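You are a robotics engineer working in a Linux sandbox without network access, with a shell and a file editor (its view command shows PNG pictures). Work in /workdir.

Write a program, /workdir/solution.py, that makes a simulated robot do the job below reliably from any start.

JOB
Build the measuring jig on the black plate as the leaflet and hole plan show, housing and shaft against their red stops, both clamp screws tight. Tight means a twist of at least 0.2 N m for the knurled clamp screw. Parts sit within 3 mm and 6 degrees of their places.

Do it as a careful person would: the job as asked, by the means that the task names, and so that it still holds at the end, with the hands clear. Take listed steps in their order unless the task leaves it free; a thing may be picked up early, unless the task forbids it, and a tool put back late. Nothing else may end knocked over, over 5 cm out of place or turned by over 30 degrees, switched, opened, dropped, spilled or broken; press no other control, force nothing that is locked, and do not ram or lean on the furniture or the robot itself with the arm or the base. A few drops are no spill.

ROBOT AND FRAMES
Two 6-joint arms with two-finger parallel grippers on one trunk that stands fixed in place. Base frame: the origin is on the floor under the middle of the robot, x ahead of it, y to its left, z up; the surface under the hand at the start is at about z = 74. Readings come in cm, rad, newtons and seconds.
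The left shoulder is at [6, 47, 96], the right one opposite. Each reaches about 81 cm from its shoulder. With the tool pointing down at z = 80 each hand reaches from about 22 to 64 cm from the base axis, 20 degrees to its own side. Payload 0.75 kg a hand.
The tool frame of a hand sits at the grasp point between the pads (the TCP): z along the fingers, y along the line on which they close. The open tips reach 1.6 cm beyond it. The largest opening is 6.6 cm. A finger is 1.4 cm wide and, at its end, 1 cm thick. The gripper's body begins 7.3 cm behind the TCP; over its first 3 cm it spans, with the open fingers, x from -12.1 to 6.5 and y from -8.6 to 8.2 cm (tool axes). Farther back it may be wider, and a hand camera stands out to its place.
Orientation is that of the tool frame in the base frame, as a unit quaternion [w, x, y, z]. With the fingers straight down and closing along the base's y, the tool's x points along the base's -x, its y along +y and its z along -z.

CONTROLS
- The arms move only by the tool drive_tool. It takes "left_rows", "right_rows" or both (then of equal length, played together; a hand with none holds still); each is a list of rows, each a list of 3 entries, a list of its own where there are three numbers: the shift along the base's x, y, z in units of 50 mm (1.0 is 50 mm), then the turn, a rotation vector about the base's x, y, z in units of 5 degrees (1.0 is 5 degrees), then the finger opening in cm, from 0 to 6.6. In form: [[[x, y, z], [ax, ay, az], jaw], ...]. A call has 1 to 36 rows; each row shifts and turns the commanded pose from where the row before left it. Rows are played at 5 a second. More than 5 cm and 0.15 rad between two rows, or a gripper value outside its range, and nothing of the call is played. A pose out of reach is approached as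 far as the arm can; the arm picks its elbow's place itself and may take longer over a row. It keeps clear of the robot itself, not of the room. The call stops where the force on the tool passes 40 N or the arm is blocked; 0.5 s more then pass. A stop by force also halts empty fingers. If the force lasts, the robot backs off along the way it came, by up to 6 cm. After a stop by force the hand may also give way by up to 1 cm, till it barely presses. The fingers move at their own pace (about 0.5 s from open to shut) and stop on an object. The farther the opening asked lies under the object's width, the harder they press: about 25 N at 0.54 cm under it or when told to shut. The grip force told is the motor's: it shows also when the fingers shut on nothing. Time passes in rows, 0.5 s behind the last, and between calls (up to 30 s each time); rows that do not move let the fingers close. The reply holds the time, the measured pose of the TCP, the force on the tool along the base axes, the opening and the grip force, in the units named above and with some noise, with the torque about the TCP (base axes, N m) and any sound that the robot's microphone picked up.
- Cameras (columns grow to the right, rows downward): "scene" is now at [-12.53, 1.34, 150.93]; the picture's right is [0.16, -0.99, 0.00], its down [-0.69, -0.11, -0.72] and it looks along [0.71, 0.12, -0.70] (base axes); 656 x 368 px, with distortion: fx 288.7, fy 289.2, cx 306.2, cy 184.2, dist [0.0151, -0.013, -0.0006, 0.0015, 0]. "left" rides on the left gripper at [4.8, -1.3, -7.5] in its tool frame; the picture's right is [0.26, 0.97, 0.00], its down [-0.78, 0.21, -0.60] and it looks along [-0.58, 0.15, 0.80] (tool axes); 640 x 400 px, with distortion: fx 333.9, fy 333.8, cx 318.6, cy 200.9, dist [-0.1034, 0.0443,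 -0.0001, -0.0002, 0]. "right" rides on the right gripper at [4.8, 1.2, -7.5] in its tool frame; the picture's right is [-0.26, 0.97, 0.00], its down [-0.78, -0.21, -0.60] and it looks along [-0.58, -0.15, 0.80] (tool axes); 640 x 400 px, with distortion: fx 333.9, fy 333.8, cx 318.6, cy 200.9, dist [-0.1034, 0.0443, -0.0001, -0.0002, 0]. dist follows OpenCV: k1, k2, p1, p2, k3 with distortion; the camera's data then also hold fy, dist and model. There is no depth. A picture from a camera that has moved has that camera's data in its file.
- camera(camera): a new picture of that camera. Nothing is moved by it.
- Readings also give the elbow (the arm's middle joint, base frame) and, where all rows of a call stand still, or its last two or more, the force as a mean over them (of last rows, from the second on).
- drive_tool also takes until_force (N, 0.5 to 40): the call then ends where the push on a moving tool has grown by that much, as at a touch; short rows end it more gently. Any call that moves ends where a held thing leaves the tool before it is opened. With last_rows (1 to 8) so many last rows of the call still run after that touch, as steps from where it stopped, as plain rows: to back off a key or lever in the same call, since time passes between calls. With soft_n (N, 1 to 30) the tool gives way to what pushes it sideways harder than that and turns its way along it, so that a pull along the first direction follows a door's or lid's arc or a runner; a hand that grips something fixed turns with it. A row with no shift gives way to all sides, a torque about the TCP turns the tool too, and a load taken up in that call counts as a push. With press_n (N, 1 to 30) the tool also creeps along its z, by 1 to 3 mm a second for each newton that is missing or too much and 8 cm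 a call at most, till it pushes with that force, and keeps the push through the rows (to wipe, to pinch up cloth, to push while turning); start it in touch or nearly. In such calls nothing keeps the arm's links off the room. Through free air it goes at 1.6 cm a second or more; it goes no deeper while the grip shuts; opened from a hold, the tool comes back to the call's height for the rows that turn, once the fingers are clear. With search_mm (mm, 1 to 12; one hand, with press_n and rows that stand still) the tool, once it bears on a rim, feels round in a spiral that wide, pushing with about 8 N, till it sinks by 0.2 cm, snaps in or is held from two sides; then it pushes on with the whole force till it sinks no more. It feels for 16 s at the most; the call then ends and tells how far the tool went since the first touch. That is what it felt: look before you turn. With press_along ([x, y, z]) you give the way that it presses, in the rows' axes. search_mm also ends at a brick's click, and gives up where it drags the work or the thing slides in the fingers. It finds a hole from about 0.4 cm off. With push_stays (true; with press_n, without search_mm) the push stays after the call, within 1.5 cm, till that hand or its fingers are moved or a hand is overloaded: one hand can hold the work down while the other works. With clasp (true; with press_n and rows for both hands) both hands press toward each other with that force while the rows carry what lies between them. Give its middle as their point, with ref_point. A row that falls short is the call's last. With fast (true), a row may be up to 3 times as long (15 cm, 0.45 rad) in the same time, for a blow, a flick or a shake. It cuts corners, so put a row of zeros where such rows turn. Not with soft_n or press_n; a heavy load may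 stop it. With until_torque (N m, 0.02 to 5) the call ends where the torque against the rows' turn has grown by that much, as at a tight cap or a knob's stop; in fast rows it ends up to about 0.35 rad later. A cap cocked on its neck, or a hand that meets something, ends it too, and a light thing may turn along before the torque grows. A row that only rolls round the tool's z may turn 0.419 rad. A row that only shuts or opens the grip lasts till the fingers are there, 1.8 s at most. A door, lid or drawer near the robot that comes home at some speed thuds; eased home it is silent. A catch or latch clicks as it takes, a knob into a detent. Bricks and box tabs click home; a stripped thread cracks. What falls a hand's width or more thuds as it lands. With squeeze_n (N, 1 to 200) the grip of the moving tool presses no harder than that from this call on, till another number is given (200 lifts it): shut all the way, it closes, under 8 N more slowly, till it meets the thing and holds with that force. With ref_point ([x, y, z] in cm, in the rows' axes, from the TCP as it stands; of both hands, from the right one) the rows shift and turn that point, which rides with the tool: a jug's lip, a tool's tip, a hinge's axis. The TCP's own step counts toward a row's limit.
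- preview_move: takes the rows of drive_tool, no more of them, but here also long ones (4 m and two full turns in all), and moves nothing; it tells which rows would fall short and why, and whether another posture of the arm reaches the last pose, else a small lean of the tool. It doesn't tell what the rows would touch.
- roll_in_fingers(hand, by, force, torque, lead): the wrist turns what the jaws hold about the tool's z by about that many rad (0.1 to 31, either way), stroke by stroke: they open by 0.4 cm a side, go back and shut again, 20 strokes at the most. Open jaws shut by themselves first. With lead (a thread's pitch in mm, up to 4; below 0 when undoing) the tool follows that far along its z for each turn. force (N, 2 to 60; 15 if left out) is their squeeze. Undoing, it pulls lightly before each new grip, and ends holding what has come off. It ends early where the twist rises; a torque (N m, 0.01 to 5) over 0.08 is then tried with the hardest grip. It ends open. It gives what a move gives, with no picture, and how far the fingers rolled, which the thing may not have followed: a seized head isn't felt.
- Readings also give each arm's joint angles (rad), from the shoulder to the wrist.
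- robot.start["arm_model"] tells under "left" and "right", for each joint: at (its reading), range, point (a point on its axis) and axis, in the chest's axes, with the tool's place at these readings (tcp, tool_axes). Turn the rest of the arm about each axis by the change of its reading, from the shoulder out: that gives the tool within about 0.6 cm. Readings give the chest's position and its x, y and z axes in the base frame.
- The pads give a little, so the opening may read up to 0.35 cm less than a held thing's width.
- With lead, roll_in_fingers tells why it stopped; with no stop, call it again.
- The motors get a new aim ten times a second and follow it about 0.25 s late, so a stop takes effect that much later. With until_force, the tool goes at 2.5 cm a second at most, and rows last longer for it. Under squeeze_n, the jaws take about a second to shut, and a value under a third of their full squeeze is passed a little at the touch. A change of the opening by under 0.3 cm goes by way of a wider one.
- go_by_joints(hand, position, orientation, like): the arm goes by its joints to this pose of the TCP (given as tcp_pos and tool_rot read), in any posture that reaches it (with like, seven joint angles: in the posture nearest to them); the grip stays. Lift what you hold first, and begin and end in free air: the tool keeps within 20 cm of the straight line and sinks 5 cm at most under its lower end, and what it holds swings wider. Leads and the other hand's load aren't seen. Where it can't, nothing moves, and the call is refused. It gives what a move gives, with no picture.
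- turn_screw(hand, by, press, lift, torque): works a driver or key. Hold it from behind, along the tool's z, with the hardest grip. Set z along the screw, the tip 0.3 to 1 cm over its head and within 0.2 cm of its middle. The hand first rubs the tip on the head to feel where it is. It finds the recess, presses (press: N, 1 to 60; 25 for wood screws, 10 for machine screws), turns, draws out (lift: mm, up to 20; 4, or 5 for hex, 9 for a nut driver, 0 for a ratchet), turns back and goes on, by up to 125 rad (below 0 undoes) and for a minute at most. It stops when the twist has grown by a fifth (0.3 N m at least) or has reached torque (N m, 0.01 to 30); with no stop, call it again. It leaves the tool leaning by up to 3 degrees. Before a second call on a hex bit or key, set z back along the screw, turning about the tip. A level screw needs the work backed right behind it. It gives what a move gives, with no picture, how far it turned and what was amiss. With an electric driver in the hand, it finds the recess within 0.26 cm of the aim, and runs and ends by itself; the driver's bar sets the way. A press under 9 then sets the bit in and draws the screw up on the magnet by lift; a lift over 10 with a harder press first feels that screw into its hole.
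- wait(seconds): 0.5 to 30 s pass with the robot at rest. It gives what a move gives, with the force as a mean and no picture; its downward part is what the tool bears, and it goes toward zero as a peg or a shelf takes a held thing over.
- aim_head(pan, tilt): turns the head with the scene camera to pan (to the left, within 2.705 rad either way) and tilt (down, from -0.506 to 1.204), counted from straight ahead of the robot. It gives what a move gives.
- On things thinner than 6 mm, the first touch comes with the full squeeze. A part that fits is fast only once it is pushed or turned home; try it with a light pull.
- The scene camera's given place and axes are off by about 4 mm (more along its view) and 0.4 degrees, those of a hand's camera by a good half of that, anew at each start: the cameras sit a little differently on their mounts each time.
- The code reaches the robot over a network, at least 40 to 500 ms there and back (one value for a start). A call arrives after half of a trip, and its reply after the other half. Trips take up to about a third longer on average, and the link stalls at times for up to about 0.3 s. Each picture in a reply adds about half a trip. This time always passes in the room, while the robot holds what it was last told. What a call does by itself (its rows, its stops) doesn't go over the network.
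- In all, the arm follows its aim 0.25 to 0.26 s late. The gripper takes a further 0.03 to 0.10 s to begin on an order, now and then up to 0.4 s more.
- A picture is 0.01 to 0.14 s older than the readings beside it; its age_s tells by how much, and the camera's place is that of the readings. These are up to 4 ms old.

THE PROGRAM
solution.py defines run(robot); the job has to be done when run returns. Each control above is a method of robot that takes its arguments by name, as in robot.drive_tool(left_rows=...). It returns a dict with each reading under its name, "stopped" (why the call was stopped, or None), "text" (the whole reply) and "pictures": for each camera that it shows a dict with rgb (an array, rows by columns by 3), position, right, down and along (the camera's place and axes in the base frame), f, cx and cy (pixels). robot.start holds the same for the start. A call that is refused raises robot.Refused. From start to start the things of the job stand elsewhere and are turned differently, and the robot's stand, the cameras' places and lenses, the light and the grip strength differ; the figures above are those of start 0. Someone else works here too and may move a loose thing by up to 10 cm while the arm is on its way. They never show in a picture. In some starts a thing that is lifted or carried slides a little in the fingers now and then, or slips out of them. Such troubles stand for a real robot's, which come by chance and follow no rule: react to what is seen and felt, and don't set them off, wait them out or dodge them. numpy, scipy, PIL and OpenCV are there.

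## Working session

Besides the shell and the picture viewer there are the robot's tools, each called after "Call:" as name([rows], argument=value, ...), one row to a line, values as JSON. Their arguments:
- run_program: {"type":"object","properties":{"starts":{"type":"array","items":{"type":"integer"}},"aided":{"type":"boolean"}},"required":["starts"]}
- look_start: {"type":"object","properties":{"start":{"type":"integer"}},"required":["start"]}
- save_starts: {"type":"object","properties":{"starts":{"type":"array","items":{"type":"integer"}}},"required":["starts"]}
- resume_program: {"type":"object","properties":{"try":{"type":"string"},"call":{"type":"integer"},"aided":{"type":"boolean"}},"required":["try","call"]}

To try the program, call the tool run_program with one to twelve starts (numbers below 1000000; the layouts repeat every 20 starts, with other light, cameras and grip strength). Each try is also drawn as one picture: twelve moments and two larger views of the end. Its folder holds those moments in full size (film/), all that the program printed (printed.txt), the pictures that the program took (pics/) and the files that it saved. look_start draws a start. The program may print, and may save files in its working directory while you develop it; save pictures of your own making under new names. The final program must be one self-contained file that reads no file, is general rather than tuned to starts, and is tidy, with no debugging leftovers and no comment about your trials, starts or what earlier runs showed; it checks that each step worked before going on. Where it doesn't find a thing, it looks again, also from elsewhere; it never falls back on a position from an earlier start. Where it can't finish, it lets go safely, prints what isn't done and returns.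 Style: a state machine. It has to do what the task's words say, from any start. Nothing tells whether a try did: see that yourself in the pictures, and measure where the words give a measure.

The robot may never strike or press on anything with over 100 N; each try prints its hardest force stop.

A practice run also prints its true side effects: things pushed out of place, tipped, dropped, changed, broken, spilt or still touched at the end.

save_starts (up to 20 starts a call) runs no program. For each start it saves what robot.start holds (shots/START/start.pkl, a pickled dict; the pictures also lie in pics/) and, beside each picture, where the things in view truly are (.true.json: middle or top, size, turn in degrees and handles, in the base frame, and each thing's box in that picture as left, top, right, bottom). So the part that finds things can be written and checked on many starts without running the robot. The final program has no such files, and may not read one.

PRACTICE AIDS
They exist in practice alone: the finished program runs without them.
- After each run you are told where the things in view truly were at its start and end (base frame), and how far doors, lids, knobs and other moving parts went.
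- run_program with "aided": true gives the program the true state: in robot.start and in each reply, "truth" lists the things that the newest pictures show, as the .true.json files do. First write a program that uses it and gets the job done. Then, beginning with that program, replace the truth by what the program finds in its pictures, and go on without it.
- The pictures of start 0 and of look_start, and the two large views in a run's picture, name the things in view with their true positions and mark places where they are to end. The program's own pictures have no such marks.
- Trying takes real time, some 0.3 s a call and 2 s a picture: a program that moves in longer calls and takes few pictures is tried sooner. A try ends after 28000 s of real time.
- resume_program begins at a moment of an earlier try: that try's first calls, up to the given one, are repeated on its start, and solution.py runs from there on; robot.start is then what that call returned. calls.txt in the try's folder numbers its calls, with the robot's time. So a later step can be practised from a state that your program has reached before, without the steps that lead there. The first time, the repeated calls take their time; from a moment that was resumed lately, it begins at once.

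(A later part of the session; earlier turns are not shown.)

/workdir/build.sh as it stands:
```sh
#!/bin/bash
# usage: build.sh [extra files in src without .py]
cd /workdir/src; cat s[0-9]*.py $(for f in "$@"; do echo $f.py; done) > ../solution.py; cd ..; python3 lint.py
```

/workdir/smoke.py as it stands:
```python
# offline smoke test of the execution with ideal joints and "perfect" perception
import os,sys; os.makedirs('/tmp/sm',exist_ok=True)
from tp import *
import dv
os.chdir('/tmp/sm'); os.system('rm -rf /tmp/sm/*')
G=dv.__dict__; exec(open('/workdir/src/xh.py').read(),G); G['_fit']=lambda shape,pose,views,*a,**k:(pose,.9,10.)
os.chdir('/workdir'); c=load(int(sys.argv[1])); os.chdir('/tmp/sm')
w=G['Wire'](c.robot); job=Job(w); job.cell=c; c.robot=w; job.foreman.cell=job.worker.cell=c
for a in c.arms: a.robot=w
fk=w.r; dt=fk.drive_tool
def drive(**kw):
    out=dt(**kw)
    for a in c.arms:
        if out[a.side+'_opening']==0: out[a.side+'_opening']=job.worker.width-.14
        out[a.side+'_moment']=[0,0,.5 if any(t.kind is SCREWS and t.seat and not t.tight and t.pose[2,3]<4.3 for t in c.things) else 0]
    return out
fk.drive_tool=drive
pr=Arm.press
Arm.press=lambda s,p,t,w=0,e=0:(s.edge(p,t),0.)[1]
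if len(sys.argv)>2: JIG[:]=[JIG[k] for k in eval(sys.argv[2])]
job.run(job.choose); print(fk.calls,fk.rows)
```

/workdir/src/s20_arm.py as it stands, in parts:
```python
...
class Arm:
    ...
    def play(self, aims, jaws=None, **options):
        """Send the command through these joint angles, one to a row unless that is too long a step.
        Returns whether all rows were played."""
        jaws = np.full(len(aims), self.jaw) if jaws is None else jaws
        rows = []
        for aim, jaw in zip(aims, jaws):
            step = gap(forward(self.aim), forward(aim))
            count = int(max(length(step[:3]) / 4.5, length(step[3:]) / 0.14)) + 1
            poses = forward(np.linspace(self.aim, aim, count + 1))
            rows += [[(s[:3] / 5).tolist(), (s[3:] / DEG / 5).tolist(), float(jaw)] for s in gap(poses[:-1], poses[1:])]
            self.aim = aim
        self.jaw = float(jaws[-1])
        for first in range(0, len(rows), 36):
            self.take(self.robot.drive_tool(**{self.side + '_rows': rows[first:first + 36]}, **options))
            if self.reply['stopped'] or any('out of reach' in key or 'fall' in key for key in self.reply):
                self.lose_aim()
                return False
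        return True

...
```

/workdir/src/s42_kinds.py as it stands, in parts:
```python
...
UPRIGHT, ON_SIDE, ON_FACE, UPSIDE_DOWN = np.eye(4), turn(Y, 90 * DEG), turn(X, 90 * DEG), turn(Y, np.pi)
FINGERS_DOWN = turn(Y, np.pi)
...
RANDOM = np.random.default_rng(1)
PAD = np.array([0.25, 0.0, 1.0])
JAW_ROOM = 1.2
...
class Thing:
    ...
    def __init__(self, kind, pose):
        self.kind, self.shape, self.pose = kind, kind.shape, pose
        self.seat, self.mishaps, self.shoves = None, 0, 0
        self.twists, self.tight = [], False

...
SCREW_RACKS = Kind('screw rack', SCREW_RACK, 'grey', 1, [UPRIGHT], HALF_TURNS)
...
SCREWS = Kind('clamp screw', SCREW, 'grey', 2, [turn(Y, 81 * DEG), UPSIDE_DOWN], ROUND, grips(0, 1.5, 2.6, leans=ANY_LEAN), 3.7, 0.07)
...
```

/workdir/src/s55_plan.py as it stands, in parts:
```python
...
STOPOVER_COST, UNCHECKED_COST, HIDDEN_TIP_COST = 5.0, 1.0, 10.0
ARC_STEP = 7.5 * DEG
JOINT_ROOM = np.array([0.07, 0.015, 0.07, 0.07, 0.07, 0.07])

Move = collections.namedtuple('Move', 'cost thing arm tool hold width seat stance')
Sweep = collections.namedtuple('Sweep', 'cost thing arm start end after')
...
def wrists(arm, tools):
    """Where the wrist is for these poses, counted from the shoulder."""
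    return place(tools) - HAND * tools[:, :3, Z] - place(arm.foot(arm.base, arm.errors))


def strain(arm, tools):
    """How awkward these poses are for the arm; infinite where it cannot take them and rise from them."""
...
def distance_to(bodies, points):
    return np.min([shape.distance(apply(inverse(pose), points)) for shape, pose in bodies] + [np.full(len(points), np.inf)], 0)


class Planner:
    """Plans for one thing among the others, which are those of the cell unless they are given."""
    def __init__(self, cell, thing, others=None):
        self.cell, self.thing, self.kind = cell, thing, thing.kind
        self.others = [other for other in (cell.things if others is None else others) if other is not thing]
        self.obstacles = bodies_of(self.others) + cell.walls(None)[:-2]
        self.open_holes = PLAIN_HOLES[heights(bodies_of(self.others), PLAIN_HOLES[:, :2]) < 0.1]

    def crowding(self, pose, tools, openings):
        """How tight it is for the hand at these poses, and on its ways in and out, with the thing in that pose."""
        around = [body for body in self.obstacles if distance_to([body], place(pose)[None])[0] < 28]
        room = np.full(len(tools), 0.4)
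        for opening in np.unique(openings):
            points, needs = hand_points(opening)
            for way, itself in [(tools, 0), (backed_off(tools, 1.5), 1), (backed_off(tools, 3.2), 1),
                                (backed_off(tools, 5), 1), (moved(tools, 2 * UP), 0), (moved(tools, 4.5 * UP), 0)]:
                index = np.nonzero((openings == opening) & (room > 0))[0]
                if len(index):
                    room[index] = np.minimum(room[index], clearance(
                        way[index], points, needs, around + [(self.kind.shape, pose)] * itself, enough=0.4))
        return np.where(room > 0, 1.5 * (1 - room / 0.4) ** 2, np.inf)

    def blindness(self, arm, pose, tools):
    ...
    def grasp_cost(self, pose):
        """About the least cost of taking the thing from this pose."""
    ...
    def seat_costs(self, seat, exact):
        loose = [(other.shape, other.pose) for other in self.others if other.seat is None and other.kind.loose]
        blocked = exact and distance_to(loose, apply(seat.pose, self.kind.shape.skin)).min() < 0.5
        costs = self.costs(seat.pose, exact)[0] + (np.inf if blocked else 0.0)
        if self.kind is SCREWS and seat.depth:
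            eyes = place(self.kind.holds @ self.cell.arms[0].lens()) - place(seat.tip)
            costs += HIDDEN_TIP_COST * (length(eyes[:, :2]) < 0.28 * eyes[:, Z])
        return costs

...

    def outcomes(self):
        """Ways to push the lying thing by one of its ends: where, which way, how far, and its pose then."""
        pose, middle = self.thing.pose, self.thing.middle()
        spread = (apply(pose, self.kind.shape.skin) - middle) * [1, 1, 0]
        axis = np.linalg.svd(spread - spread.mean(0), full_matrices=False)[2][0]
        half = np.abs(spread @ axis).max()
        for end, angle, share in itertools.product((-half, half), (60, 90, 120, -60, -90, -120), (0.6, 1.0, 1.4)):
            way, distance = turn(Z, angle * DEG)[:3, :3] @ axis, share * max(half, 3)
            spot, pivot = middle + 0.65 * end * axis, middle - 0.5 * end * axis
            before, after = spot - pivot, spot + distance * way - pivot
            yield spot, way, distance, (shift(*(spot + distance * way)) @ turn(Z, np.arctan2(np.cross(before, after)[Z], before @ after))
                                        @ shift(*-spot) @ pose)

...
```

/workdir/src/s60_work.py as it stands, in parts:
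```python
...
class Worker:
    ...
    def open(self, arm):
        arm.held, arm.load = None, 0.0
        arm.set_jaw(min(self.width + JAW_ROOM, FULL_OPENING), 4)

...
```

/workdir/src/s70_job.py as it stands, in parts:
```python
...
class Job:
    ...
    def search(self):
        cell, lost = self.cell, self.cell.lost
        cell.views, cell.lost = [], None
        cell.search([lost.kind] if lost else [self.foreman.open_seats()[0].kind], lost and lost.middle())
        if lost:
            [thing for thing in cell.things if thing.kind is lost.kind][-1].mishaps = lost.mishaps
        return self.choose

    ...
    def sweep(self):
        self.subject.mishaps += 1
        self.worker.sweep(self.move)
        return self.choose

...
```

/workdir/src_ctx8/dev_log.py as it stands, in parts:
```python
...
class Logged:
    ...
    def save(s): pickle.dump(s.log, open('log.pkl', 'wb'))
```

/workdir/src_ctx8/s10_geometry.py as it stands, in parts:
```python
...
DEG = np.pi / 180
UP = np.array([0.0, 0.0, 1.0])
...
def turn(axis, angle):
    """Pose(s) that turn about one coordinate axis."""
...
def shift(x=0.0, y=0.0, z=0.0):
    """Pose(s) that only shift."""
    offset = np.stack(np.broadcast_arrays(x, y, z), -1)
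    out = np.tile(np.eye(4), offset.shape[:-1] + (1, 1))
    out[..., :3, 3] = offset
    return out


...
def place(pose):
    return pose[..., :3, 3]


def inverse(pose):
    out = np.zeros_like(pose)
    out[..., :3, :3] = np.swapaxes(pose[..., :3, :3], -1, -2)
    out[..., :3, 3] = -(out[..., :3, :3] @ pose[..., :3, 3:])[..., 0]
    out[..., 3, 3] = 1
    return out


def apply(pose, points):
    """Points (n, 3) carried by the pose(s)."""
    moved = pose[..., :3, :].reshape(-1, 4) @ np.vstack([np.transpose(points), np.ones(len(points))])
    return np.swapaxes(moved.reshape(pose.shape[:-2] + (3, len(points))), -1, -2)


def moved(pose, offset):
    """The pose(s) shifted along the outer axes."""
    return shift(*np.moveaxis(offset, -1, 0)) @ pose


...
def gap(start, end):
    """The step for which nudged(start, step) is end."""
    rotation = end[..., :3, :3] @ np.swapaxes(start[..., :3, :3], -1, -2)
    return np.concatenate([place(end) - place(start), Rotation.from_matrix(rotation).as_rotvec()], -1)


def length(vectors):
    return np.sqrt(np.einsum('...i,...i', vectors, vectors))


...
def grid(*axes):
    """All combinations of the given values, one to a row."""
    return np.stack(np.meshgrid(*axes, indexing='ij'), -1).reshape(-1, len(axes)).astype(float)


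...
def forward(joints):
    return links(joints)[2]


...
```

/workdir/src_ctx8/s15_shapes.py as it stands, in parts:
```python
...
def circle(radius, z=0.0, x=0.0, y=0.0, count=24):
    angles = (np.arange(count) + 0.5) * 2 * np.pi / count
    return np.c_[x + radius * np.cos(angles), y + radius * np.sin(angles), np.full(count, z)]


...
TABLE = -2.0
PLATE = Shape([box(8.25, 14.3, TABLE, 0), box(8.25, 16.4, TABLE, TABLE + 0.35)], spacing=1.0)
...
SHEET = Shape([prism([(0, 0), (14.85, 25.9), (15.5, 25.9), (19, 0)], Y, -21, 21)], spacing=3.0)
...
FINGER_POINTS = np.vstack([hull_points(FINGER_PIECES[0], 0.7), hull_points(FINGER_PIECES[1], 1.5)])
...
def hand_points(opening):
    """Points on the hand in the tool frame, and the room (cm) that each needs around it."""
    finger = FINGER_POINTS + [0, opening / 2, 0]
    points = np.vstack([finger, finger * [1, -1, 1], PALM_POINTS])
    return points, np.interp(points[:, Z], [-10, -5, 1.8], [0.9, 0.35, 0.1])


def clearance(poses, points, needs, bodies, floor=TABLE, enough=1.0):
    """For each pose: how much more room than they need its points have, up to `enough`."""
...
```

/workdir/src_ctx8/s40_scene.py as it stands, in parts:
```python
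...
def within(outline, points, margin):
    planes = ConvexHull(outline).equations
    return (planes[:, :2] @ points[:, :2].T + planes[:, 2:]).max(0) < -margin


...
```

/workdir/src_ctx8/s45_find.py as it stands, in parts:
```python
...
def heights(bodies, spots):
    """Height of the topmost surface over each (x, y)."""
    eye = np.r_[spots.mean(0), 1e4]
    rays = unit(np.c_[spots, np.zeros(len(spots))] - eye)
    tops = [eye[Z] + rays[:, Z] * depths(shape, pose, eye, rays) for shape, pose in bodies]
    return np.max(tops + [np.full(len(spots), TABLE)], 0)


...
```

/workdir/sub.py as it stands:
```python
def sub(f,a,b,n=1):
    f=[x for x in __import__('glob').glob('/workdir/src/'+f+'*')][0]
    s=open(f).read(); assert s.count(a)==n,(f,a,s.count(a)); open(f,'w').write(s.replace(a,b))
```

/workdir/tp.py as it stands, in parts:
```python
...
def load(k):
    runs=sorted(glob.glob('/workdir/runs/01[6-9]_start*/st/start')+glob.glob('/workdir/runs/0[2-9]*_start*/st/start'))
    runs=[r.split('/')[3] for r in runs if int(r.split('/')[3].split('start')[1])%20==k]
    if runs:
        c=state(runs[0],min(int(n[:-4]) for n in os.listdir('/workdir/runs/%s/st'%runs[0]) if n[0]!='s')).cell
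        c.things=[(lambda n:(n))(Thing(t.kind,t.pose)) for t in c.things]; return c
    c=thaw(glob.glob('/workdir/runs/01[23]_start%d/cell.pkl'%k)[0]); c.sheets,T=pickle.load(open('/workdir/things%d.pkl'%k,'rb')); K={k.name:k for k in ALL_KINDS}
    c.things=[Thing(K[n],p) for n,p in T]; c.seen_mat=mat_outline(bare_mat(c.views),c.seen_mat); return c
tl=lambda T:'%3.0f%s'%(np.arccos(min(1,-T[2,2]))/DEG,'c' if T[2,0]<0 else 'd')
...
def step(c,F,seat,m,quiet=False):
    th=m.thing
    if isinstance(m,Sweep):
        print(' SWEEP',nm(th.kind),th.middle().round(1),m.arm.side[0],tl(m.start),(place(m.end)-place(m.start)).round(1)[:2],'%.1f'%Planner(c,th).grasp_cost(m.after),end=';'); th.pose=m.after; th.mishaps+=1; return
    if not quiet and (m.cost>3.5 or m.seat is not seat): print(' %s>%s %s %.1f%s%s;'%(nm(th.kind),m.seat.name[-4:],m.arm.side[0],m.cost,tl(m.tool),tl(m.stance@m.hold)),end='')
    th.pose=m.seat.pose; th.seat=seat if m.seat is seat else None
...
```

```bash
cd /workdir; cat src/s15_shapes.py
```

```text
# ---------------------------------------------------------------------------------------------
# Shapes, each a union of convex pieces
# ---------------------------------------------------------------------------------------------

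def circle(radius, z=0.0, x=0.0, y=0.0, count=24):
    angles = (np.arange(count) + 0.5) * 2 * np.pi / count
    return np.c_[x + radius * np.cos(angles), y + radius * np.sin(angles), np.full(count, z)]


def lathe(*profile):
    """Corners of a turned piece, given as (radius, z) pairs."""
    return np.vstack([circle(radius, z) for radius, z in profile])


def rod(radius, bottom, top, chamfer=0.0):
    return lathe((radius - chamfer, bottom), (radius, bottom + chamfer), (radius, top - chamfer), (radius - chamfer, top))


def sphere(radius, z):
    heights = np.linspace(-1, 1, 202)[1:-1]
    angles, widths = np.arange(200) * np.pi * (3 - 5 ** 0.5), np.sqrt(1 - heights ** 2)
    return np.c_[widths * np.cos(angles), widths * np.sin(angles), heights] * radius * 1.012 + [0, 0, z]


def prism(outline, axis, low, high):
    return np.vstack([np.insert(np.array(outline, float), axis, end, axis=1) for end in (low, high)])


class Shape:
    """`marks` are (radius, z, x, y, facing) of the rims of holes, which show but are no obstacle."""

    def __init__(self, pieces, marks=(), spacing=0.25):
        self.corners = np.vstack(pieces)
        self.centre = (self.corners.min(0) + self.corners.max(0)) / 2
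        self.radius = length(self.corners - self.centre).max()
        hulls = [ConvexHull(piece) for piece in pieces]
        self.planes = [np.unique(hull.equations.round(6), axis=0) for hull in hulls]
        rows = []
        for hull, own in zip(hulls, self.planes):
            found = np.vstack([self.along_edge(*hull.points[np.delete(hull.simplices[face], k)],
                                               *hull.equations[[face, other], :3], spacing)
                               for (face, k), other in np.ndenumerate(hull.neighbors)
                               if face < other and hull.equations[face, :3] @ hull.equations[other, :3] < 0.9999])
            for planes in self.planes:
                if planes is not own:
                    found = found[(found[:, :3] @ planes[:, :3].T + planes[:, 3]).max(1) > 0.01]
            rows.append(found)
        self.skin = np.vstack([self.corners] + [found[:, :3] for found in rows])
        self.skin = self.skin[np.unique((self.skin / spacing).round(), axis=0, return_index=True)[1]]
        for radius, z, x, y, facing in marks:
            rim = circle(radius, z, x, y, 16)
            rows += [self.along_edge(a, b, [0, 0, facing], [0, 0, facing], spacing) for a, b in zip(rim, np.roll(rim, 1, 0))]
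        rows = np.vstack(rows)
        self.points, self.tangents, self.first, self.second = np.split(rows[:, :12], 4, axis=1)
        self.lengths = rows[:, 12]
        bend = (self.first * self.second).sum(1)
        self.sharp = (bend < 0.82) | (bend > 0.99999)

    @staticmethod
    def along_edge(start, end, first, second, spacing):
        count = int(length(end - start) / spacing) + 1
        points = start + (np.arange(count)[:, None] + 0.5) / count * (end - start)
        return np.c_[points, np.tile(np.r_[unit(end - start), first, second, length(end - start) / count], (count, 1))]

    def distance(self, points):
        """Distance to the shape, negative inside; a little short off its corners."""
        return np.min([(planes[:, :3] @ points.T + planes[:, 3:]).max(0) for planes in self.planes], axis=0)

    def entry(self, eye, rays, grow=0.0):
        """How far along each ray the shape, grown by a margin, begins; infinite for a miss."""
        nearest = np.full(len(rays), np.inf)
        for planes in self.planes:
            outside = planes[:, :3] @ eye + planes[:, 3] - grow + 1e-9
            rates = (planes[:, :3] / -outside[:, None]) @ rays.T
            enters = rates[outside > 0].min(0, initial=1e6)
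            hit = enters > rates[outside < 0].max(0, initial=1e-9)
            nearest[hit] = np.minimum(nearest[hit], 1 / enters[hit])
        return nearest

    def edges(self, eye):
        """Indices of the edge points that show from here, the directions across them, and which of
        them lie on the outline, where that direction points outward."""
        sight = self.points - eye
        first, second = (sight * self.first).sum(1) < 0, (sight * self.second).sum(1) < 0
        index = np.nonzero((first != second) | (first & self.sharp))[0]
        index = index[self.entry(eye, sight[index], -0.015) > 1 - 0.03 / length(sight[index])]
        across = unit(np.cross(self.tangents[index], sight[index]))
        across *= np.where((across * (self.first + self.second)[index]).sum(1) < 0, -1, 1)[:, None]
        return index, across, np.isinf(self.entry(eye, sight[index] + 0.06 * across))


def box(half_x, half_y, bottom, top):
    return grid([-half_x, half_x], [-half_y, half_y], [bottom, top])


# Parts that go into a hole have their origin where the spigot begins, and z up.
SPIGOT = lathe((0.32, -1.2), (0.39, -1.05), (0.39, 0))
REST = Shape([SPIGOT, rod(0.9, 0, 2.0, 0.07)])
STOP = Shape([SPIGOT, lathe((0.59, 0), (0.59, 4.25), (0.42, 4.42))])
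HEEL = Shape([SPIGOT, rod(0.79, 0, 3.19), lathe((0.3, 3.19), (0.3, 3.68), (0.2, 3.8))])
BALL = Shape([SPIGOT, lathe((0.9, 0), (0.9, 1.4), (0.29, 1.8)), rod(0.29, 1.8, 3.6), sphere(1.0, 4.42)])
VEE = Shape([SPIGOT] + [prism([(0, 0), (side * 1.4, 0), (side * 1.4, 3.0), (side * 1.13, 3.0), (0, 1.87)], Y, -0.7, 0.7)
                        for side in (-1, 1)])
HOUSING = Shape([grid([-4.1, 6.7], [-4.2, 2.4], [0, 1.2]), rod(1.75, 1.2, 2.8)], [(1.07, 2.8, 0, 0, 1)], 0.4)
SHAFT = Shape([rod(0.8, -5.03, 5.03), rod(1.2, -1.3, 1.3)], spacing=0.35)
STRAP = Shape([prism([(x, side * y) for x, y in ((-3.8, 0.6), (-2.65, 0.9), (3.8, 0.9)) for side in (-1, 1)], Z, 0, 1)],
              [(radius, z, x, 0, 2 * z - 1) for radius, x in ((0.45, 0), (0.35, 3)) for z in (0, 1)], 0.3)
SCREW = Shape([lathe((0.31, -4.97), (0.37, -4.9), (0.37, 0)), rod(0.78, 0, 0.9), lathe((1.17, 0.9), (1.29, 1.02), (1.29, 2.1))])

# What stays where it is. The plate's origin is on its top, that of the others on the table.
TABLE = -2.0
PLATE = Shape([box(8.25, 14.3, TABLE, 0), box(8.25, 16.4, TABLE, TABLE + 0.35)], spacing=1.0)
PIN_RACK = Shape([box(10.65, 7.6, 0, 2.1), box(10.65, 9.0, 0, 0.4)], spacing=0.8)
SCREW_RACK = Shape([box(1.5, 5.05, 0, 3.75), box(1.5, 6.6, 0, 0.4)], spacing=0.5)
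CRADLE = Shape([box(6.2, 2.2, 0, 0.25)] + [box(0.45, 0.3, 0.25, 1.55) + at for at in grid([-3.8, 3.8], [-1.15, 1.15], [0])],
               spacing=0.5)
SHEET = Shape([prism([(0, 0), (14.85, 25.9), (15.5, 25.9), (19, 0)], Y, -21, 21)], spacing=3.0)

# The robot's own deck (base frame); the foot of an arm and a parked arm (frame of its shoulder).
DECK = Shape([grid([-45, 18.5], [-68, 68], [76, 83.3])], spacing=10.0)
TURRET = Shape([rod(9.5, -13, 4)], spacing=5.0)
PARKED_ARM = Shape([grid([-10, 37], [-10, 10], [-4, 36])], spacing=10.0)

# The finger on the tool's +y side with the gripper shut, and the rest of the hand.
FINGER_PIECES = [np.vstack([grid([-0.25, 0.75], [0.03, 0.28], [1.8]), grid([-2.6, 2.35], [0.6, 3.0], [-5.3]),
                            grid([-2.9, 2.65], [1.2], [-5.3])]),
                 np.vstack([grid([-2.3, 2.2], [0.8, 2.7], [-4.2]), grid([-2.9, 2.85], [0.6, 3.0], [-5.3]),
                            grid([-2.4, 2.4], [0.6, 4.0], [-7.3])])]
FINGERS = {side: Shape([piece * [1, side, 1] for piece in FINGER_PIECES], spacing=0.5) for side in (-1, 1)}


def finger_bodies(tool, opening):
    return [(shape, tool @ shift(y=side * opening / 2)) for side, shape in FINGERS.items()]


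def hull_points(corners, spacing):
    """Points all over the faces of a convex piece, about `spacing` apart."""
    hull, points = ConvexHull(corners), []
    for a, b, c in hull.points[hull.simplices]:
        shares = grid(*[np.linspace(0, 1, int(2 * max(length(b - a), length(c - a)) / spacing) + 2)] * 2)
        points.append(a + shares[shares.sum(1) < 1.001] @ [b - a, c - a])
    points = np.vstack([hull.points[hull.vertices]] + points)
    first = np.unique((points / spacing).round(), axis=0, return_index=True)[1]
    return points[np.union1d(first, np.arange(len(hull.vertices)))]


FINGER_POINTS = np.vstack([hull_points(FINGER_PIECES[0], 0.7), hull_points(FINGER_PIECES[1], 1.5)])
PALM_POINTS = np.vstack([hull_points(grid(*sides), spacing) for *sides, spacing in (
    ([-2.7, 2.2], [-8.6, 8.6], [-10, -7.3], 1.6), ([2.2, 6.5], [-2.9, 2.9], [-10.3, -7.3], 1.5),
    ([-12.1, -6.5], [-2.4, 2.4], [-14.3, -9.7], 2.0), ([-6.5, 2.5], [-3.5, 3.5], [-23, -10], 3.5))])


def hand_points(opening):
    """Points on the hand in the tool frame, and the room (cm) that each needs around it."""
    finger = FINGER_POINTS + [0, opening / 2, 0]
    points = np.vstack([finger, finger * [1, -1, 1], PALM_POINTS])
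    return points, np.interp(points[:, Z], [-10, -5, 1.8], [0.9, 0.35, 0.1])


def clearance(poses, points, needs, bodies, floor=TABLE, enough=1.0):
    """For each pose: how much more room than they need its points have, up to `enough`."""
    world, needs = apply(poses, points), np.broadcast_to(needs, len(points))
    room = np.minimum(world[..., Z] - floor - needs, enough)
    for shape, pose in bodies:
        corners = apply(pose, shape.corners)
        low, high = corners.min(0) - enough - 1, corners.max(0) + enough + 1
        i, j = np.nonzero((world[..., Z] < high[Z]) & (world[..., Y] > low[Y]) & (world[..., Y] < high[Y]))
        near = (world[i, j, X] > low[X]) & (world[i, j, X] < high[X])
        i, j = i[near], j[near]
        room[i, j] = np.minimum(room[i, j], shape.distance(apply(inverse(pose), world[i, j])) - needs[j])
    return room.min(-1)
```

```bash
cd /workdir; export OPENBLAS_NUM_THREADS=1; cp -r src src_ctx9; python3 - <<'E'
from sub import sub
sub('s20','''            step = gap(forward(self.aim), forward(aim))
            count = int(max(length(step[:3]) / 4.5, length(step[3:]) / 0.14)) + 1
            poses = forward(np.linspace(self.aim, aim, count + 1))
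            rows += [[(s[:3] / 5).tolist(), (s[3:] / DEG / 5).tolist(), float(jaw)] for s in gap(poses[:-1], poses[1:])]
''','''            for count in itertools.count(2):
                poses = forward(np.linspace(self.aim, aim, count))
                steps = gap(poses[:-1], poses[1:])
                if length(steps[:, :3]).max() < 4.5 and length(steps[:, 3:]).max() < 0.14:
                    break
            rows += [[(step[:3] / 5).tolist(), (step[3:] / DEG / 5).tolist(), float(jaw)] for step in steps]
''')
s=open('smoke.py').read()
s=s.replace("fk=w.r; dt","for a in c.arms: w.r.cmd[a.side]=a.shoulder@forward(a.aim)\nfk=w.r; dt")
open('smoke.py','w').write(s)
E
./build.sh xh xs;  (time timeout 550 python3 -u smoke.py 0) 2>&1 | tail -15; grep -c . /tmp/sm/log.txt; grep SETBACK /tmp/sm/log.txt | head
```

```text
The jig is built.
611 4521

real	1m14.835s
user	1m11.397s
sys	0m3.046s
629
```

```bash
cd /workdir; export OPENBLAS_NUM_THREADS=1; cat > map.py <<'E'
from tp import *
COL={'blue':(60,90,255),'red':(255,60,60),'green':(40,200,60),'yellow':(230,200,40),'grey':(170,170,170)}
def draw(c,ppc=7,extra=()):
    W,H=int(120*ppc),int(75*ppc); im=np.full((H,W,3),255,np.uint8)
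    P=lambda p:np.c_[(60-p[:,1])*ppc,(40-p[:,0])*ppc].astype(np.int32)
    def body(shape,pose,col):
        cv2.fillConvexPoly(im,cv2.convexHull(P(apply(pose,shape.corners))),col); cv2.polylines(im,[cv2.convexHull(P(apply(pose,shape.corners)))],True,(0,0,0))
    cv2.polylines(im,[P(np.asarray(c.seen_mat))],True,(0,150,0))
    for s in c.sheets: body(SHEET,s,(235,235,200))
    body(PLATE,UPRIGHT,(60,60,60))
    for t in sorted(c.things,key=lambda t:t.kind.loose): body(t.shape,t.pose,COL[t.kind.colour] if t.kind.loose else (220,220,220))
    for s,p,col in extra: body(s,p,col)
    for a in c.arms:
        p=P(place(a.base@a.shoulder)[None])[0]
        for r in (55,60,65): cv2.circle(im,tuple(int(v) for v in p),int(r*ppc),(200,150,200))
    return im
if __name__=='__main__':
    save([draw(load(int(k))) for k in sys.argv[1].split(',')],2)
E
timeout 200 python3 map.py 6,10,2,12
```

```text
(no output)
```

View /workdir/v.png

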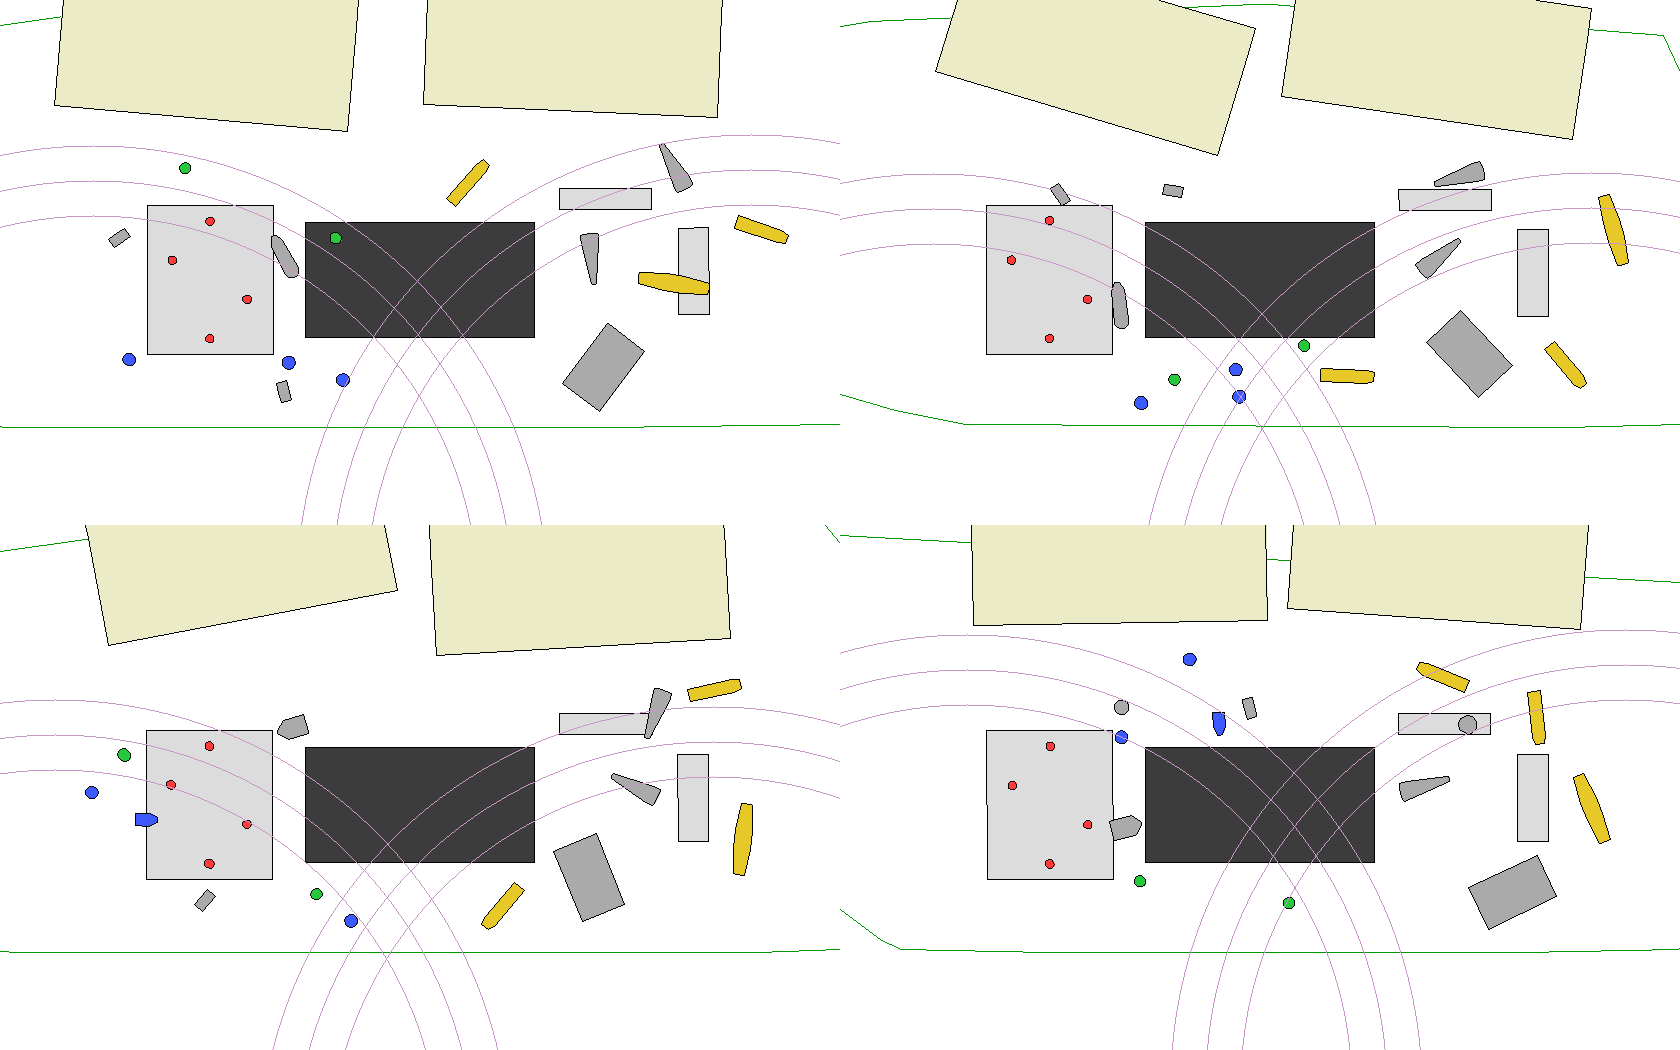

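```bash
cd /workdir; export OPENBLAS_NUM_THREADS=1; python3 - <<'E'
from sub import sub
s=open('src/s55_plan.py').read()
i=s.index('    def outcomes(self):')
s=s[:i]+'''    def pushes(self):
        """Ways to push the thing with a fingertip: where, which way, how far, and its pose then. It slides
        with even friction under it, and sticks to the finger."""
        shape, pose, middle = self.kind.shape, self.thing.pose, self.thing.middle()
        skin = apply(pose, shape.skin) - middle
        gyration = np.mean(length(skin[:, :2]) ** 2)
        for way, share in itertools.product(turn(Z, np.arange(0, 360, 22.5) * DEG)[:, :3, X], (0.12, 0.3, 0.5, 0.7, 0.88)):
            across = skin @ np.cross(UP, way)
            spot = skin[(skin @ way + 3 * np.abs(across - across.min() - share * np.ptp(across))).argmin()] * [1, 1, 0]
            probes = middle + spot - 0.3 * way + 0.1 * np.array([way, np.cross(UP, way), np.zeros(3)])
            ahead, aside, here = shape.distance(apply(inverse(pose), probes))
            if here - ahead < 0.6 * abs(aside - here):
                continue
            angle = 0.0
            for distance in np.arange(0.5, 6.6, 0.5):
                angle += 0.5 * np.cross(turn(Z, angle)[:3, :3] @ spot, way)[Z] / (gyration + spot @ spot)
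                after = shift(*(middle + spot + distance * way)) @ turn(Z, angle) @ shift(*-middle - spot) @ pose
                if abs(angle) > 1.1 or not self.fits(after, -0.1 if distance < 2 else 0.3):
                    break
                if distance in (2.0, 3.5, 5.0, 6.5):
                    yield middle + spot, way, distance, after

    def fits(self, pose, room):
        """Whether the thing, pushed to this pose, is on the mat and that far from what is around it."""
        skin = apply(moved(pose, 0.5 * UP), self.kind.shape.skin[::3])
        return (distance_to(self.around(pose, 12), skin).min() > room and within(self.cell.mat, skin, 1.0).all()
                and distance_to(self.loose, skin).min() > 4 * room)

    def shortfall(self, pose):
        """By about how many cm the best hold on the thing in this pose lacks reach and room."""
        tools = self.tools(pose, self.kind.holds)
        openings, tools = np.repeat(self.kind.widths + JAW_ROOM, tools.shape[1]), tools.reshape(-1, 4, 4)
        index = np.nonzero((tools[:, Z, Z] < -0.65) & (np.abs(tools[:, Z, Y]) < 0.5))[0]
        lacks = np.maximum(np.min([length(wrists(arm, tools[index])) for arm in self.cell.arms], 0) - 58, 0)
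        some = np.nonzero(lacks < lacks.min(initial=99) + 4)[0]
        some = RANDOM.permutation(some)[:50]
        return (lacks[some] + 2.5 * (0.4 - self.room(pose, tools[index[some]], openings[index[some]]))).min(initial=99)

    def stroke(self, arm, spot, way, distance):
        """The easiest (cost, start, end) of the shut fingers for such a push, made low or at half height."""
        points, needs = hand_points(0.0)
        away = spot - place(arm.base @ arm.shoulder)
        angles = grid([-50, -25, 0, 25, 50], np.arange(0, 52, 8), [0, 45, -45, 90, -90, 160, -160], [0, 1])
        tools = (turn(Z, np.arctan2(away[Y], away[X]) + angles[:, 0] * DEG) @ turn(Y, -angles[:, 1] * DEG) @ FINGERS_DOWN
                 @ turn(Z, angles[:, 2] * DEG) @ shift(*-PAD) @ shift(z=-0.8))
        floor = max(apply(self.thing.pose, self.kind.shape.corners)[:, Z].min(), TABLE)
        levels = floor + 0.25 + angles[:, 3] * np.clip(spot[Z] - floor - 0.5, 0, 2)
        starts = moved(tools, spot * [1, 1, 0] + (levels - apply(tools, FINGER_POINTS)[..., Z].min(1))[:, None] * UP)
        costs = strain(arm, moved(starts, -way)) + strain(arm, moved(starts, distance * way)) + angles[:, 3]
        starts, costs = starts[np.isfinite(costs)], costs[np.isfinite(costs)]
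        touching = np.arange(len(starts))
        while len(touching):
            starts[touching] = moved(starts[touching], -0.3 * way)
            touching = touching[clearance(starts[touching], points[::2], 0.45, [(self.kind.shape, self.thing.pose)], 2 * TABLE) < 0]
        for share, lift in ((0, 0), (1, 0), (0.5, 0), (0, 3), (1, 3)):
            tools = moved(starts, share * (distance + 0.6) * way + lift * UP)
            good = (clearance(tools, points, needs, self.around(self.thing.pose, 34)) > 0) & np.isfinite(strain(arm, tools))
            good[good] = clearance(tools[good], points, needs + 0.5, self.loose, 2 * TABLE) > 0
            starts, costs = starts[good], costs[good]
        return min(zip(costs, starts, moved(starts, (distance + 0.6) * way)), key=first, default=None)

    def sweep(self):
        """A push with the fingertips that brings a thing that cannot be taken nearer to that, or None."""
        if self.thing.sweeps >= MOST_SWEEPS:
            return None
        sweeps = []
        ranked = [(self.shortfall(after) + 0.1 * distance + RANDOM.uniform(0, 0.4 * self.thing.sweeps), spot, way, distance, after)
                  for spot, way, distance, after in self.pushes()]
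        for lack, *push, after in sorted(ranked, key=first):
            for arm in self.cell.arms:
                stroke = self.stroke(arm, *push)
                if stroke:
                    sweeps.append(Sweep(2 * lack + 0.2 * stroke[0] + 0.5 * min(self.grasp_cost(after), 10), self.thing, arm, *stroke[1:], after))
            if len(sweeps) >= 8:
                break
        return min(sweeps, key=first, default=None)
'''
open('src/s55_plan.py','w').write(s)
sub('s55','''    def crowding(self, pose, tools, openings):
        """How tight it is for the hand at these poses, and on its ways in and out, with the thing in that pose."""
        around = [body for body in self.obstacles if distance_to([body], place(pose)[None])[0] < 28]
        room = np.full(len(tools), 0.4)
''','''    def around(self, pose, reach):
        return [body for body in self.obstacles if distance_to([body], place(pose)[None])[0] < reach]

    def room(self, pose, tools, openings):
        """How much room the hand has at these poses, and on its ways in and out, with the thing in that pose."""
        around, room = self.around(pose, 28), np.full(len(tools), 0.4)
''')
sub('s55','''        return np.where(room > 0, 1.5 * (1 - room / 0.4) ** 2, np.inf)
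''','''        return room

    def crowding(self, pose, tools, openings):
        room = self.room(pose, tools, openings)
        return np.where(room > 0, 1.5 * (1 - room / 0.4) ** 2, np.inf)
''')
sub('s55','''        self.open_holes = PLAIN''','''        self.loose = [(other.shape, other.pose) for other in self.others if other.seat is None and other.kind.loose]
        self.open_holes = PLAIN''')
sub('s55','''        loose = [(other.shape, other.pose) for other in self.others if other.seat is None and other.kind.loose]
        blocked = exact and distance_to(loose,''','''        blocked = exact and distance_to(self.loose,''')
sub('s55','ARC_STEP = 7.5 * DEG\n','ARC_STEP = 7.5 * DEG\nMOST_SWEEPS = 10\n')
sub('s42','self.seat, self.mishaps, self.shoves = None, 0, 0','self.seat, self.mishaps, self.shoves, self.sweeps = None, 0, 0, 0')
sub('s70','''        self.subject.mishaps += 1
        self.worker.sweep''','''        self.subject.sweeps += 1
        self.worker.sweep''')
sub('s70','''            [thing for thing in cell.things if thing.kind is lost.kind][-1].mishaps = lost.mishaps
''','''            found = [thing for thing in cell.things if thing.kind is lost.kind][-1]
            found.mishaps, found.shoves, found.sweeps = lost.mishaps, lost.shoves, lost.sweeps
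''')
s=open('tp.py').read().replace('th.mishaps+=1','th.sweeps+=1'); open('tp.py','w').write(s)
E
grep -n "def within(" -A12 src/s4*.py src/s3*.py; ./build.sh xh xs; (time timeout 280 python3 -u tp.py 6 > a.txt 2>&1 &  time timeout 280 python3 -u tp.py 10 > b.txt 2>&1; wait); cat a.txt b.txt
```

```text
src/s40_scene.py:98:def within(outline, points, margin):
src/s40_scene.py-99-    planes = ConvexHull(outline).equations
src/s40_scene.py-100-    return (planes[:, :2] @ points[:, :2].T + planes[:, 2:]).max(0) < -margin
src/s40_scene.py-101-
src/s40_scene.py-102-
src/s40_scene.py-103-def settle_sheet(pose, bare):
src/s40_scene.py-104-    """Move a sheet to where the bare mat ends before it and beside it."""
src/s40_scene.py-105-    def rim(offset):
src/s40_scene.py-106-        return np.vstack([grid([-offset], np.linspace(-20, 20, 21), [0]), grid([1, 2, 3, 4], [-21 - offset, 21 + offset], [0])])
src/s40_scene.py-107-
src/s40_scene.py-108-    moves = grid(np.arange(-3, 3.1, 0.75), np.arange(-3, 3.1, 0.75), np.arange(-10, 11, 2.5) * DEG)
src/s40_scene.py-109-    probes = [(np.vstack([rim(0.4), rim(1.0)]), lambda points: 0.5 + bare(points)),
src/s40_scene.py-110-              (np.vstack([rim(-0.4), rim(-1.0)]), lambda points: 1.1 - bare(points))]
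== 6 [51  0]
 early SWEEP strap [13.9 -7.  -1.6] r  40c [ 2.7 -6.6] 7.5; early strap> mat r 16.7 40c 40c; stop>E5 l 6.4 22c 23c; heel>B7 l 3.5 40c 40c; ball>E1 l 9.5 32c 56d; vee>E6 l 7.1 24c 23c; vee>E6 l 6.9 23c 23c; strap>D4 r 4.0 34c 34c; screw> mat r 7.9  2d  2d;
  moves 24 cpu 86
== 10 [56  0]
 stop>A5 l 5.2 45d 45d; stop>E5 l 7.7 23c 23c; ball>E1 l 10.3 44c 45d; vee>E5 l 10.1 34d 34d; vee>E6 l 10.4 40c 40c; housi>ests r 5.8 45c 45c; strap>B6 r 6.9 45c 45c; strap>D4 l 4.1 34d 34d; NO ROUTE clamp screw D4 [array([ 14.6, -28.3,  -1.2])]
  moves 21 cpu 96
real	1m32.563s
user	1m27.766s
sys	0m1.940s

real	1m40.598s
user	3m4.777s
sys	0m3.556s
```

```bash
cd /workdir; export OPENBLAS_NUM_THREADS=1; cat > t4.py <<'E'
from tp import *
c=load(10); th=[t for t in c.things if t.kind is SCREWS and t.middle()[0]>10][0]; P=Planner(c,th); print(th.pose, [t.pose for t in c.things if t.kind is SCREW_RACKS])
t=time.process_time(); L=list(P.pushes()); print(len(L),time.process_time()-t, P.shortfall(th.pose))
R=sorted([(P.shortfall(l[3]),l) for l in L],key=first); print(time.process_time()-t)
for s,(spot,way,d,after) in R[:200]:
    k=P.stroke(c.arms[1],spot,way,d)
    print('%.1f'%s,spot,way[:2],d,k and (round(k[0],1),tl(k[1])))
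print(time.process_time()-t)
E
timeout 280 python3 -u t4.py | cut -c1-120 | head -70
```

```text
[[  0.04   0.96   0.28  15.05]
 [ -0.16   0.29  -0.95 -29.7 ]
 [ -0.99  -0.     0.16  -0.93]
 [  0.     0.     0.     1.  ]] [array([[ -1.  ,   0.  ,   0.  ,  11.48],
       [ -0.  ,  -1.  ,  -0.  , -26.46],
       [  0.  ,  -0.  ,   1.  ,  -1.89],
       [  0.  ,   0.  ,   0.  ,   1.  ]])]
99 3.6389077349999996 1.5678582785806583
5.743559052
0.0 [ 16.5  -30.4   -1.17] [-0.38 -0.92] 6.5 None
0.0 [ 13.41 -25.23  -1.17] [ 0.71 -0.71] 6.5 None
0.1 [ 16.5  -30.4   -1.17] [-0.38 -0.92] 5.0 None
0.3 [ 15.8  -29.5   -1.17] [-0. -1.] 6.5 None
0.3 [ 16.46 -30.25  -1.17] [-0. -1.] 6.5 None
0.4 [ 15.8  -29.5   -1.17] [-0. -1.] 5.0 None
0.4 [ 13.41 -25.23  -1.17] [ 0.71 -0.71] 5.0 None
0.5 [ 13.77 -26.69  -1.17] [ 0.71 -0.71] 6.5 None
0.5 [ 16.5  -30.4   -1.17] [-0.38 -0.92] 3.5 None
0.5 [ 13.84 -26.92  -1.17] [ 0.92 -0.38] 6.5 None
0.6 [ 13.75 -24.92  -1.17] [-0. -1.] 6.5 None
0.8 [ 16.46 -30.25  -1.17] [-0. -1.] 5.0 None
0.8 [ 13.84 -26.92  -1.17] [ 0.92 -0.38] 5.0 None
1.0 [ 13.42 -25.53  -1.17] [ 0.92 -0.38] 3.5 None
1.1 [ 13.75 -24.92  -1.17] [-0. -1.] 2.0 None
1.1 [ 15.8  -29.5   -1.17] [-0. -1.] 3.5 None
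1.1 [ 13.46 -25.02  -1.17] [ 0.38 -0.92] 2.0 None
1.1 [ 13.46 -25.02  -1.17] [ 0.38 -0.92] 3.5 None
1.1 [ 13.46 -25.02  -1.17] [ 0.38 -0.92] 5.0 None
1.1 [ 13.46 -25.02  -1.17] [ 0.38 -0.92] 6.5 None
1.1 [ 13.93 -24.94  -1.17] [ 0.38 -0.92] 2.0 None
1.1 [ 13.93 -24.94  -1.17] [ 0.38 -0.92] 3.5 None
1.1 [ 13.77 -26.69  -1.17] [ 0.71 -0.71] 2.0 None
1.1 [ 13.77 -26.69  -1.17] [ 0.71 -0.71] 3.5 None
1.1 [ 13.77 -26.69  -1.17] [ 0.71 -0.71] 5.0 None
1.1 [ 13.41 -25.23  -1.17] [ 0.71 -0.71] 2.0 None
1.1 [ 13.41 -25.23  -1.17] [ 0.71 -0.71] 3.5 None
1.2 [ 13.75 -24.92  -1.17] [-0. -1.] 3.5 None
1.2 [ 13.75 -24.92  -1.17] [-0. -1.] 5.0 None
1.2 [ 13.93 -24.94  -1.17] [ 0.38 -0.92] 6.5 None
1.2 [ 14.31 -29.91  -1.17] [ 0.71 -0.71] 2.0 None
1.2 [ 13.93 -24.94  -1.17] [ 0.38 -0.92] 5.0 None
1.3 [ 16.46 -30.25  -1.17] [-0. -1.] 2.0 None
1.3 [ 16.46 -30.25  -1.17] [-0. -1.] 3.5 None
1.3 [ 13.84 -26.92  -1.17] [ 0.92 -0.38] 2.0 None
1.3 [ 13.42 -25.53  -1.17] [ 0.92 -0.38] 2.0 None
1.3 [ 14.31 -29.91  -1.17] [ 0.92 -0.38] 2.0 None
1.4 [ 14.31 -29.91  -1.17] [ 0.71 -0.71] 3.5 None
1.4 [ 14.31 -29.91  -1.17] [ 0.71 -0.71] 5.0 None
1.4 [ 14.31 -29.91  -1.17] [ 0.92 -0.38] 3.5 None
1.4 [ 15.8  -29.5   -1.17] [-0. -1.] 2.0 None
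1.4 [ 13.84 -26.92  -1.17] [ 0.92 -0.38] 3.5 None
1.6 [ 14.32 -28.54  -1.17] [ 0.92 -0.38] 2.0 None
1.6 [ 14.31 -29.91  -1.17] [ 0.71 -0.71] 6.5 None
1.6 [ 14.31 -29.91  -1.17] [ 0.92 -0.38] 5.0 None
1.6 [ 13.96 -27.09  -1.17] [1. 0.] 2.0 None
1.6 [ 15.8  -29.5   -1.17] [-0.38 -0.92] 2.0 None
1.7 [ 16.5  -30.4   -1.17] [-0.38 -0.92] 2.0 None
1.7 [ 14.37 -29.95  -1.17] [1. 0.] 5.0 None
1.7 [ 14.44 -30.18  -1.17] [0.92 0.38] 5.0 None
1.8 [ 13.49 -25.76  -1.17] [1. 0.] 2.0 None
1.8 [ 14.37 -29.95  -1.17] [1. 0.] 2.0 None
1.9 [ 14.37 -29.95  -1.17] [1. 0.] 3.5 None
1.9 [ 13.96 -27.09  -1.17] [1. 0.] 5.0 None
2.1 [ 13.42 -25.53  -1.17] [ 0.92 -0.38] 5.0 None
2.2 [ 14.44 -30.18  -1.17] [0.92 0.38] 3.5 None
2.4 [ 13.96 -27.09  -1.17] [1. 0.] 3.5 None
2.4 [ 14.32 -28.54  -1.17] [ 0.92 -0.38] 3.5 None
2.6 [ 14.32 -28.54  -1.17] [1. 0.] 2.0 None
2.8 [ 13.91 -27.15  -1.17] [0.92 0.38] 2.0 None
2.8 [ 14.44 -30.18  -1.17] [0.92 0.38] 2.0 None
```

```bash
cd /workdir; export OPENBLAS_NUM_THREADS=1; python3 - <<'E'
from sub import sub
sub('s55','''            spot = skin[(skin @ way + 3 * np.abs(across - across.min() - share * np.ptp(across))).argmin()] * [1, 1, 0]
''','''            spot = skin[(skin @ way + 3 * np.abs(across - across.min() - share * np.ptp(across))).argmin()]
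''')
sub('s55','(gyration + spot @ spot)','(gyration + spot[:2] @ spot[:2])')
sub('s55','''for such a push, made low or at half height."""''','''for such a push, made more or less near their ends."""''')
sub('s55','160, -160], [0, 1])','160, -160], [0.4, 1.1, 1.8])')
sub('s55','''        tools = (turn(Z, np.arctan2(away[Y], away[X]) + angles[:, 0] * DEG) @ turn(Y, -angles[:, 1] * DEG) @ FINGERS_DOWN
                 @ turn(Z, angles[:, 2] * DEG) @ shift(*-PAD) @ shift(z=-0.8))
        floor = max(apply(self.thing.pose, self.kind.shape.corners)[:, Z].min(), TABLE)
        levels = floor + 0.25 + angles[:, 3] * np.clip(spot[Z] - floor - 0.5, 0, 2)
        starts = moved(tools, spot * [1, 1, 0] + (levels - apply(tools, FINGER_POINTS)[..., Z].min(1))[:, None] * UP)
        costs = strain(arm, moved(starts, -way)) + strain(arm, moved(starts, distance * way)) + angles[:, 3]
''','''        heights = apply(self.thing.pose, self.kind.shape.corners)[:, Z]
        floor = max(heights.min(), TABLE) + 0.25
        tools = (shift(*spot[:2], np.clip(spot[Z], floor + 0.3, (floor + heights.max()) / 2)) @ turn(Z, np.arctan2(away[Y], away[X]) + heading * DEG)
                 @ turn(Y, -lean * DEG) @ FINGERS_DOWN @ turn(Z, spin * DEG) @ shift(*-PAD) @ shift(z=beyond - 0.8))
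        starts = moved(tools, np.maximum(floor - apply(tools, FINGER_POINTS)[..., Z].min(1), 0)[:, None] * UP)
        costs = strain(arm, moved(starts, -way)) + strain(arm, moved(starts, distance * way)) + 2 * np.abs(beyond - 1)
''')
sub('s55','''        angles = grid([-50, -25, 0, 25, 50], np.arange(0, 52, 8), [0, 45, -45, 90, -90, 160, -160], [0.4, 1.1, 1.8])
''','''        heading, lean, spin, beyond = grid([-40, -20, 0, 20, 40], np.arange(0, 52, 5), [0, 45, -45, 90, -90, 160, -160], [0.4, 1.1, 1.8]).T
''')
sub('s55','''            good = (clearance(tools, points, needs, self.around(self.thing.pose, 34)) > 0) & np.isfinite(strain(arm, tools))
''','''            good = clearance(tools, points, needs, self.around(self.thing.pose, 34)) > 0
''')
E
timeout 280 python3 -u t4.py | cut -c1-120 | grep -v None| head -70
```

```text
[[  0.04   0.96   0.28  15.05]
 [ -0.16   0.29  -0.95 -29.7 ]
 [ -0.99  -0.     0.16  -0.93]
 [  0.     0.     0.     1.  ]] [array([[ -1.  ,   0.  ,   0.  ,  11.48],
       [ -0.  ,  -1.  ,  -0.  , -26.46],
       [  0.  ,  -0.  ,   1.  ,  -1.89],
       [  0.  ,   0.  ,   0.  ,   1.  ]])]
123 3.0499311350000005 1.5678582785806583
4.846907218
0.3 [ 16.46 -30.25  -0.29] [-0. -1.] 6.5 (np.float64(6.3), ' 30c')
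0.8 [ 16.46 -30.25  -0.29] [-0. -1.] 5.0 (np.float64(6.3), ' 30c')
1.1 [ 16.46 -30.25  -0.29] [-0. -1.] 3.5 (np.float64(6.4), ' 30c')
1.3 [ 16.46 -30.25  -0.29] [-0. -1.] 2.0 (np.float64(6.5), ' 30c')
25.944363785999997
```

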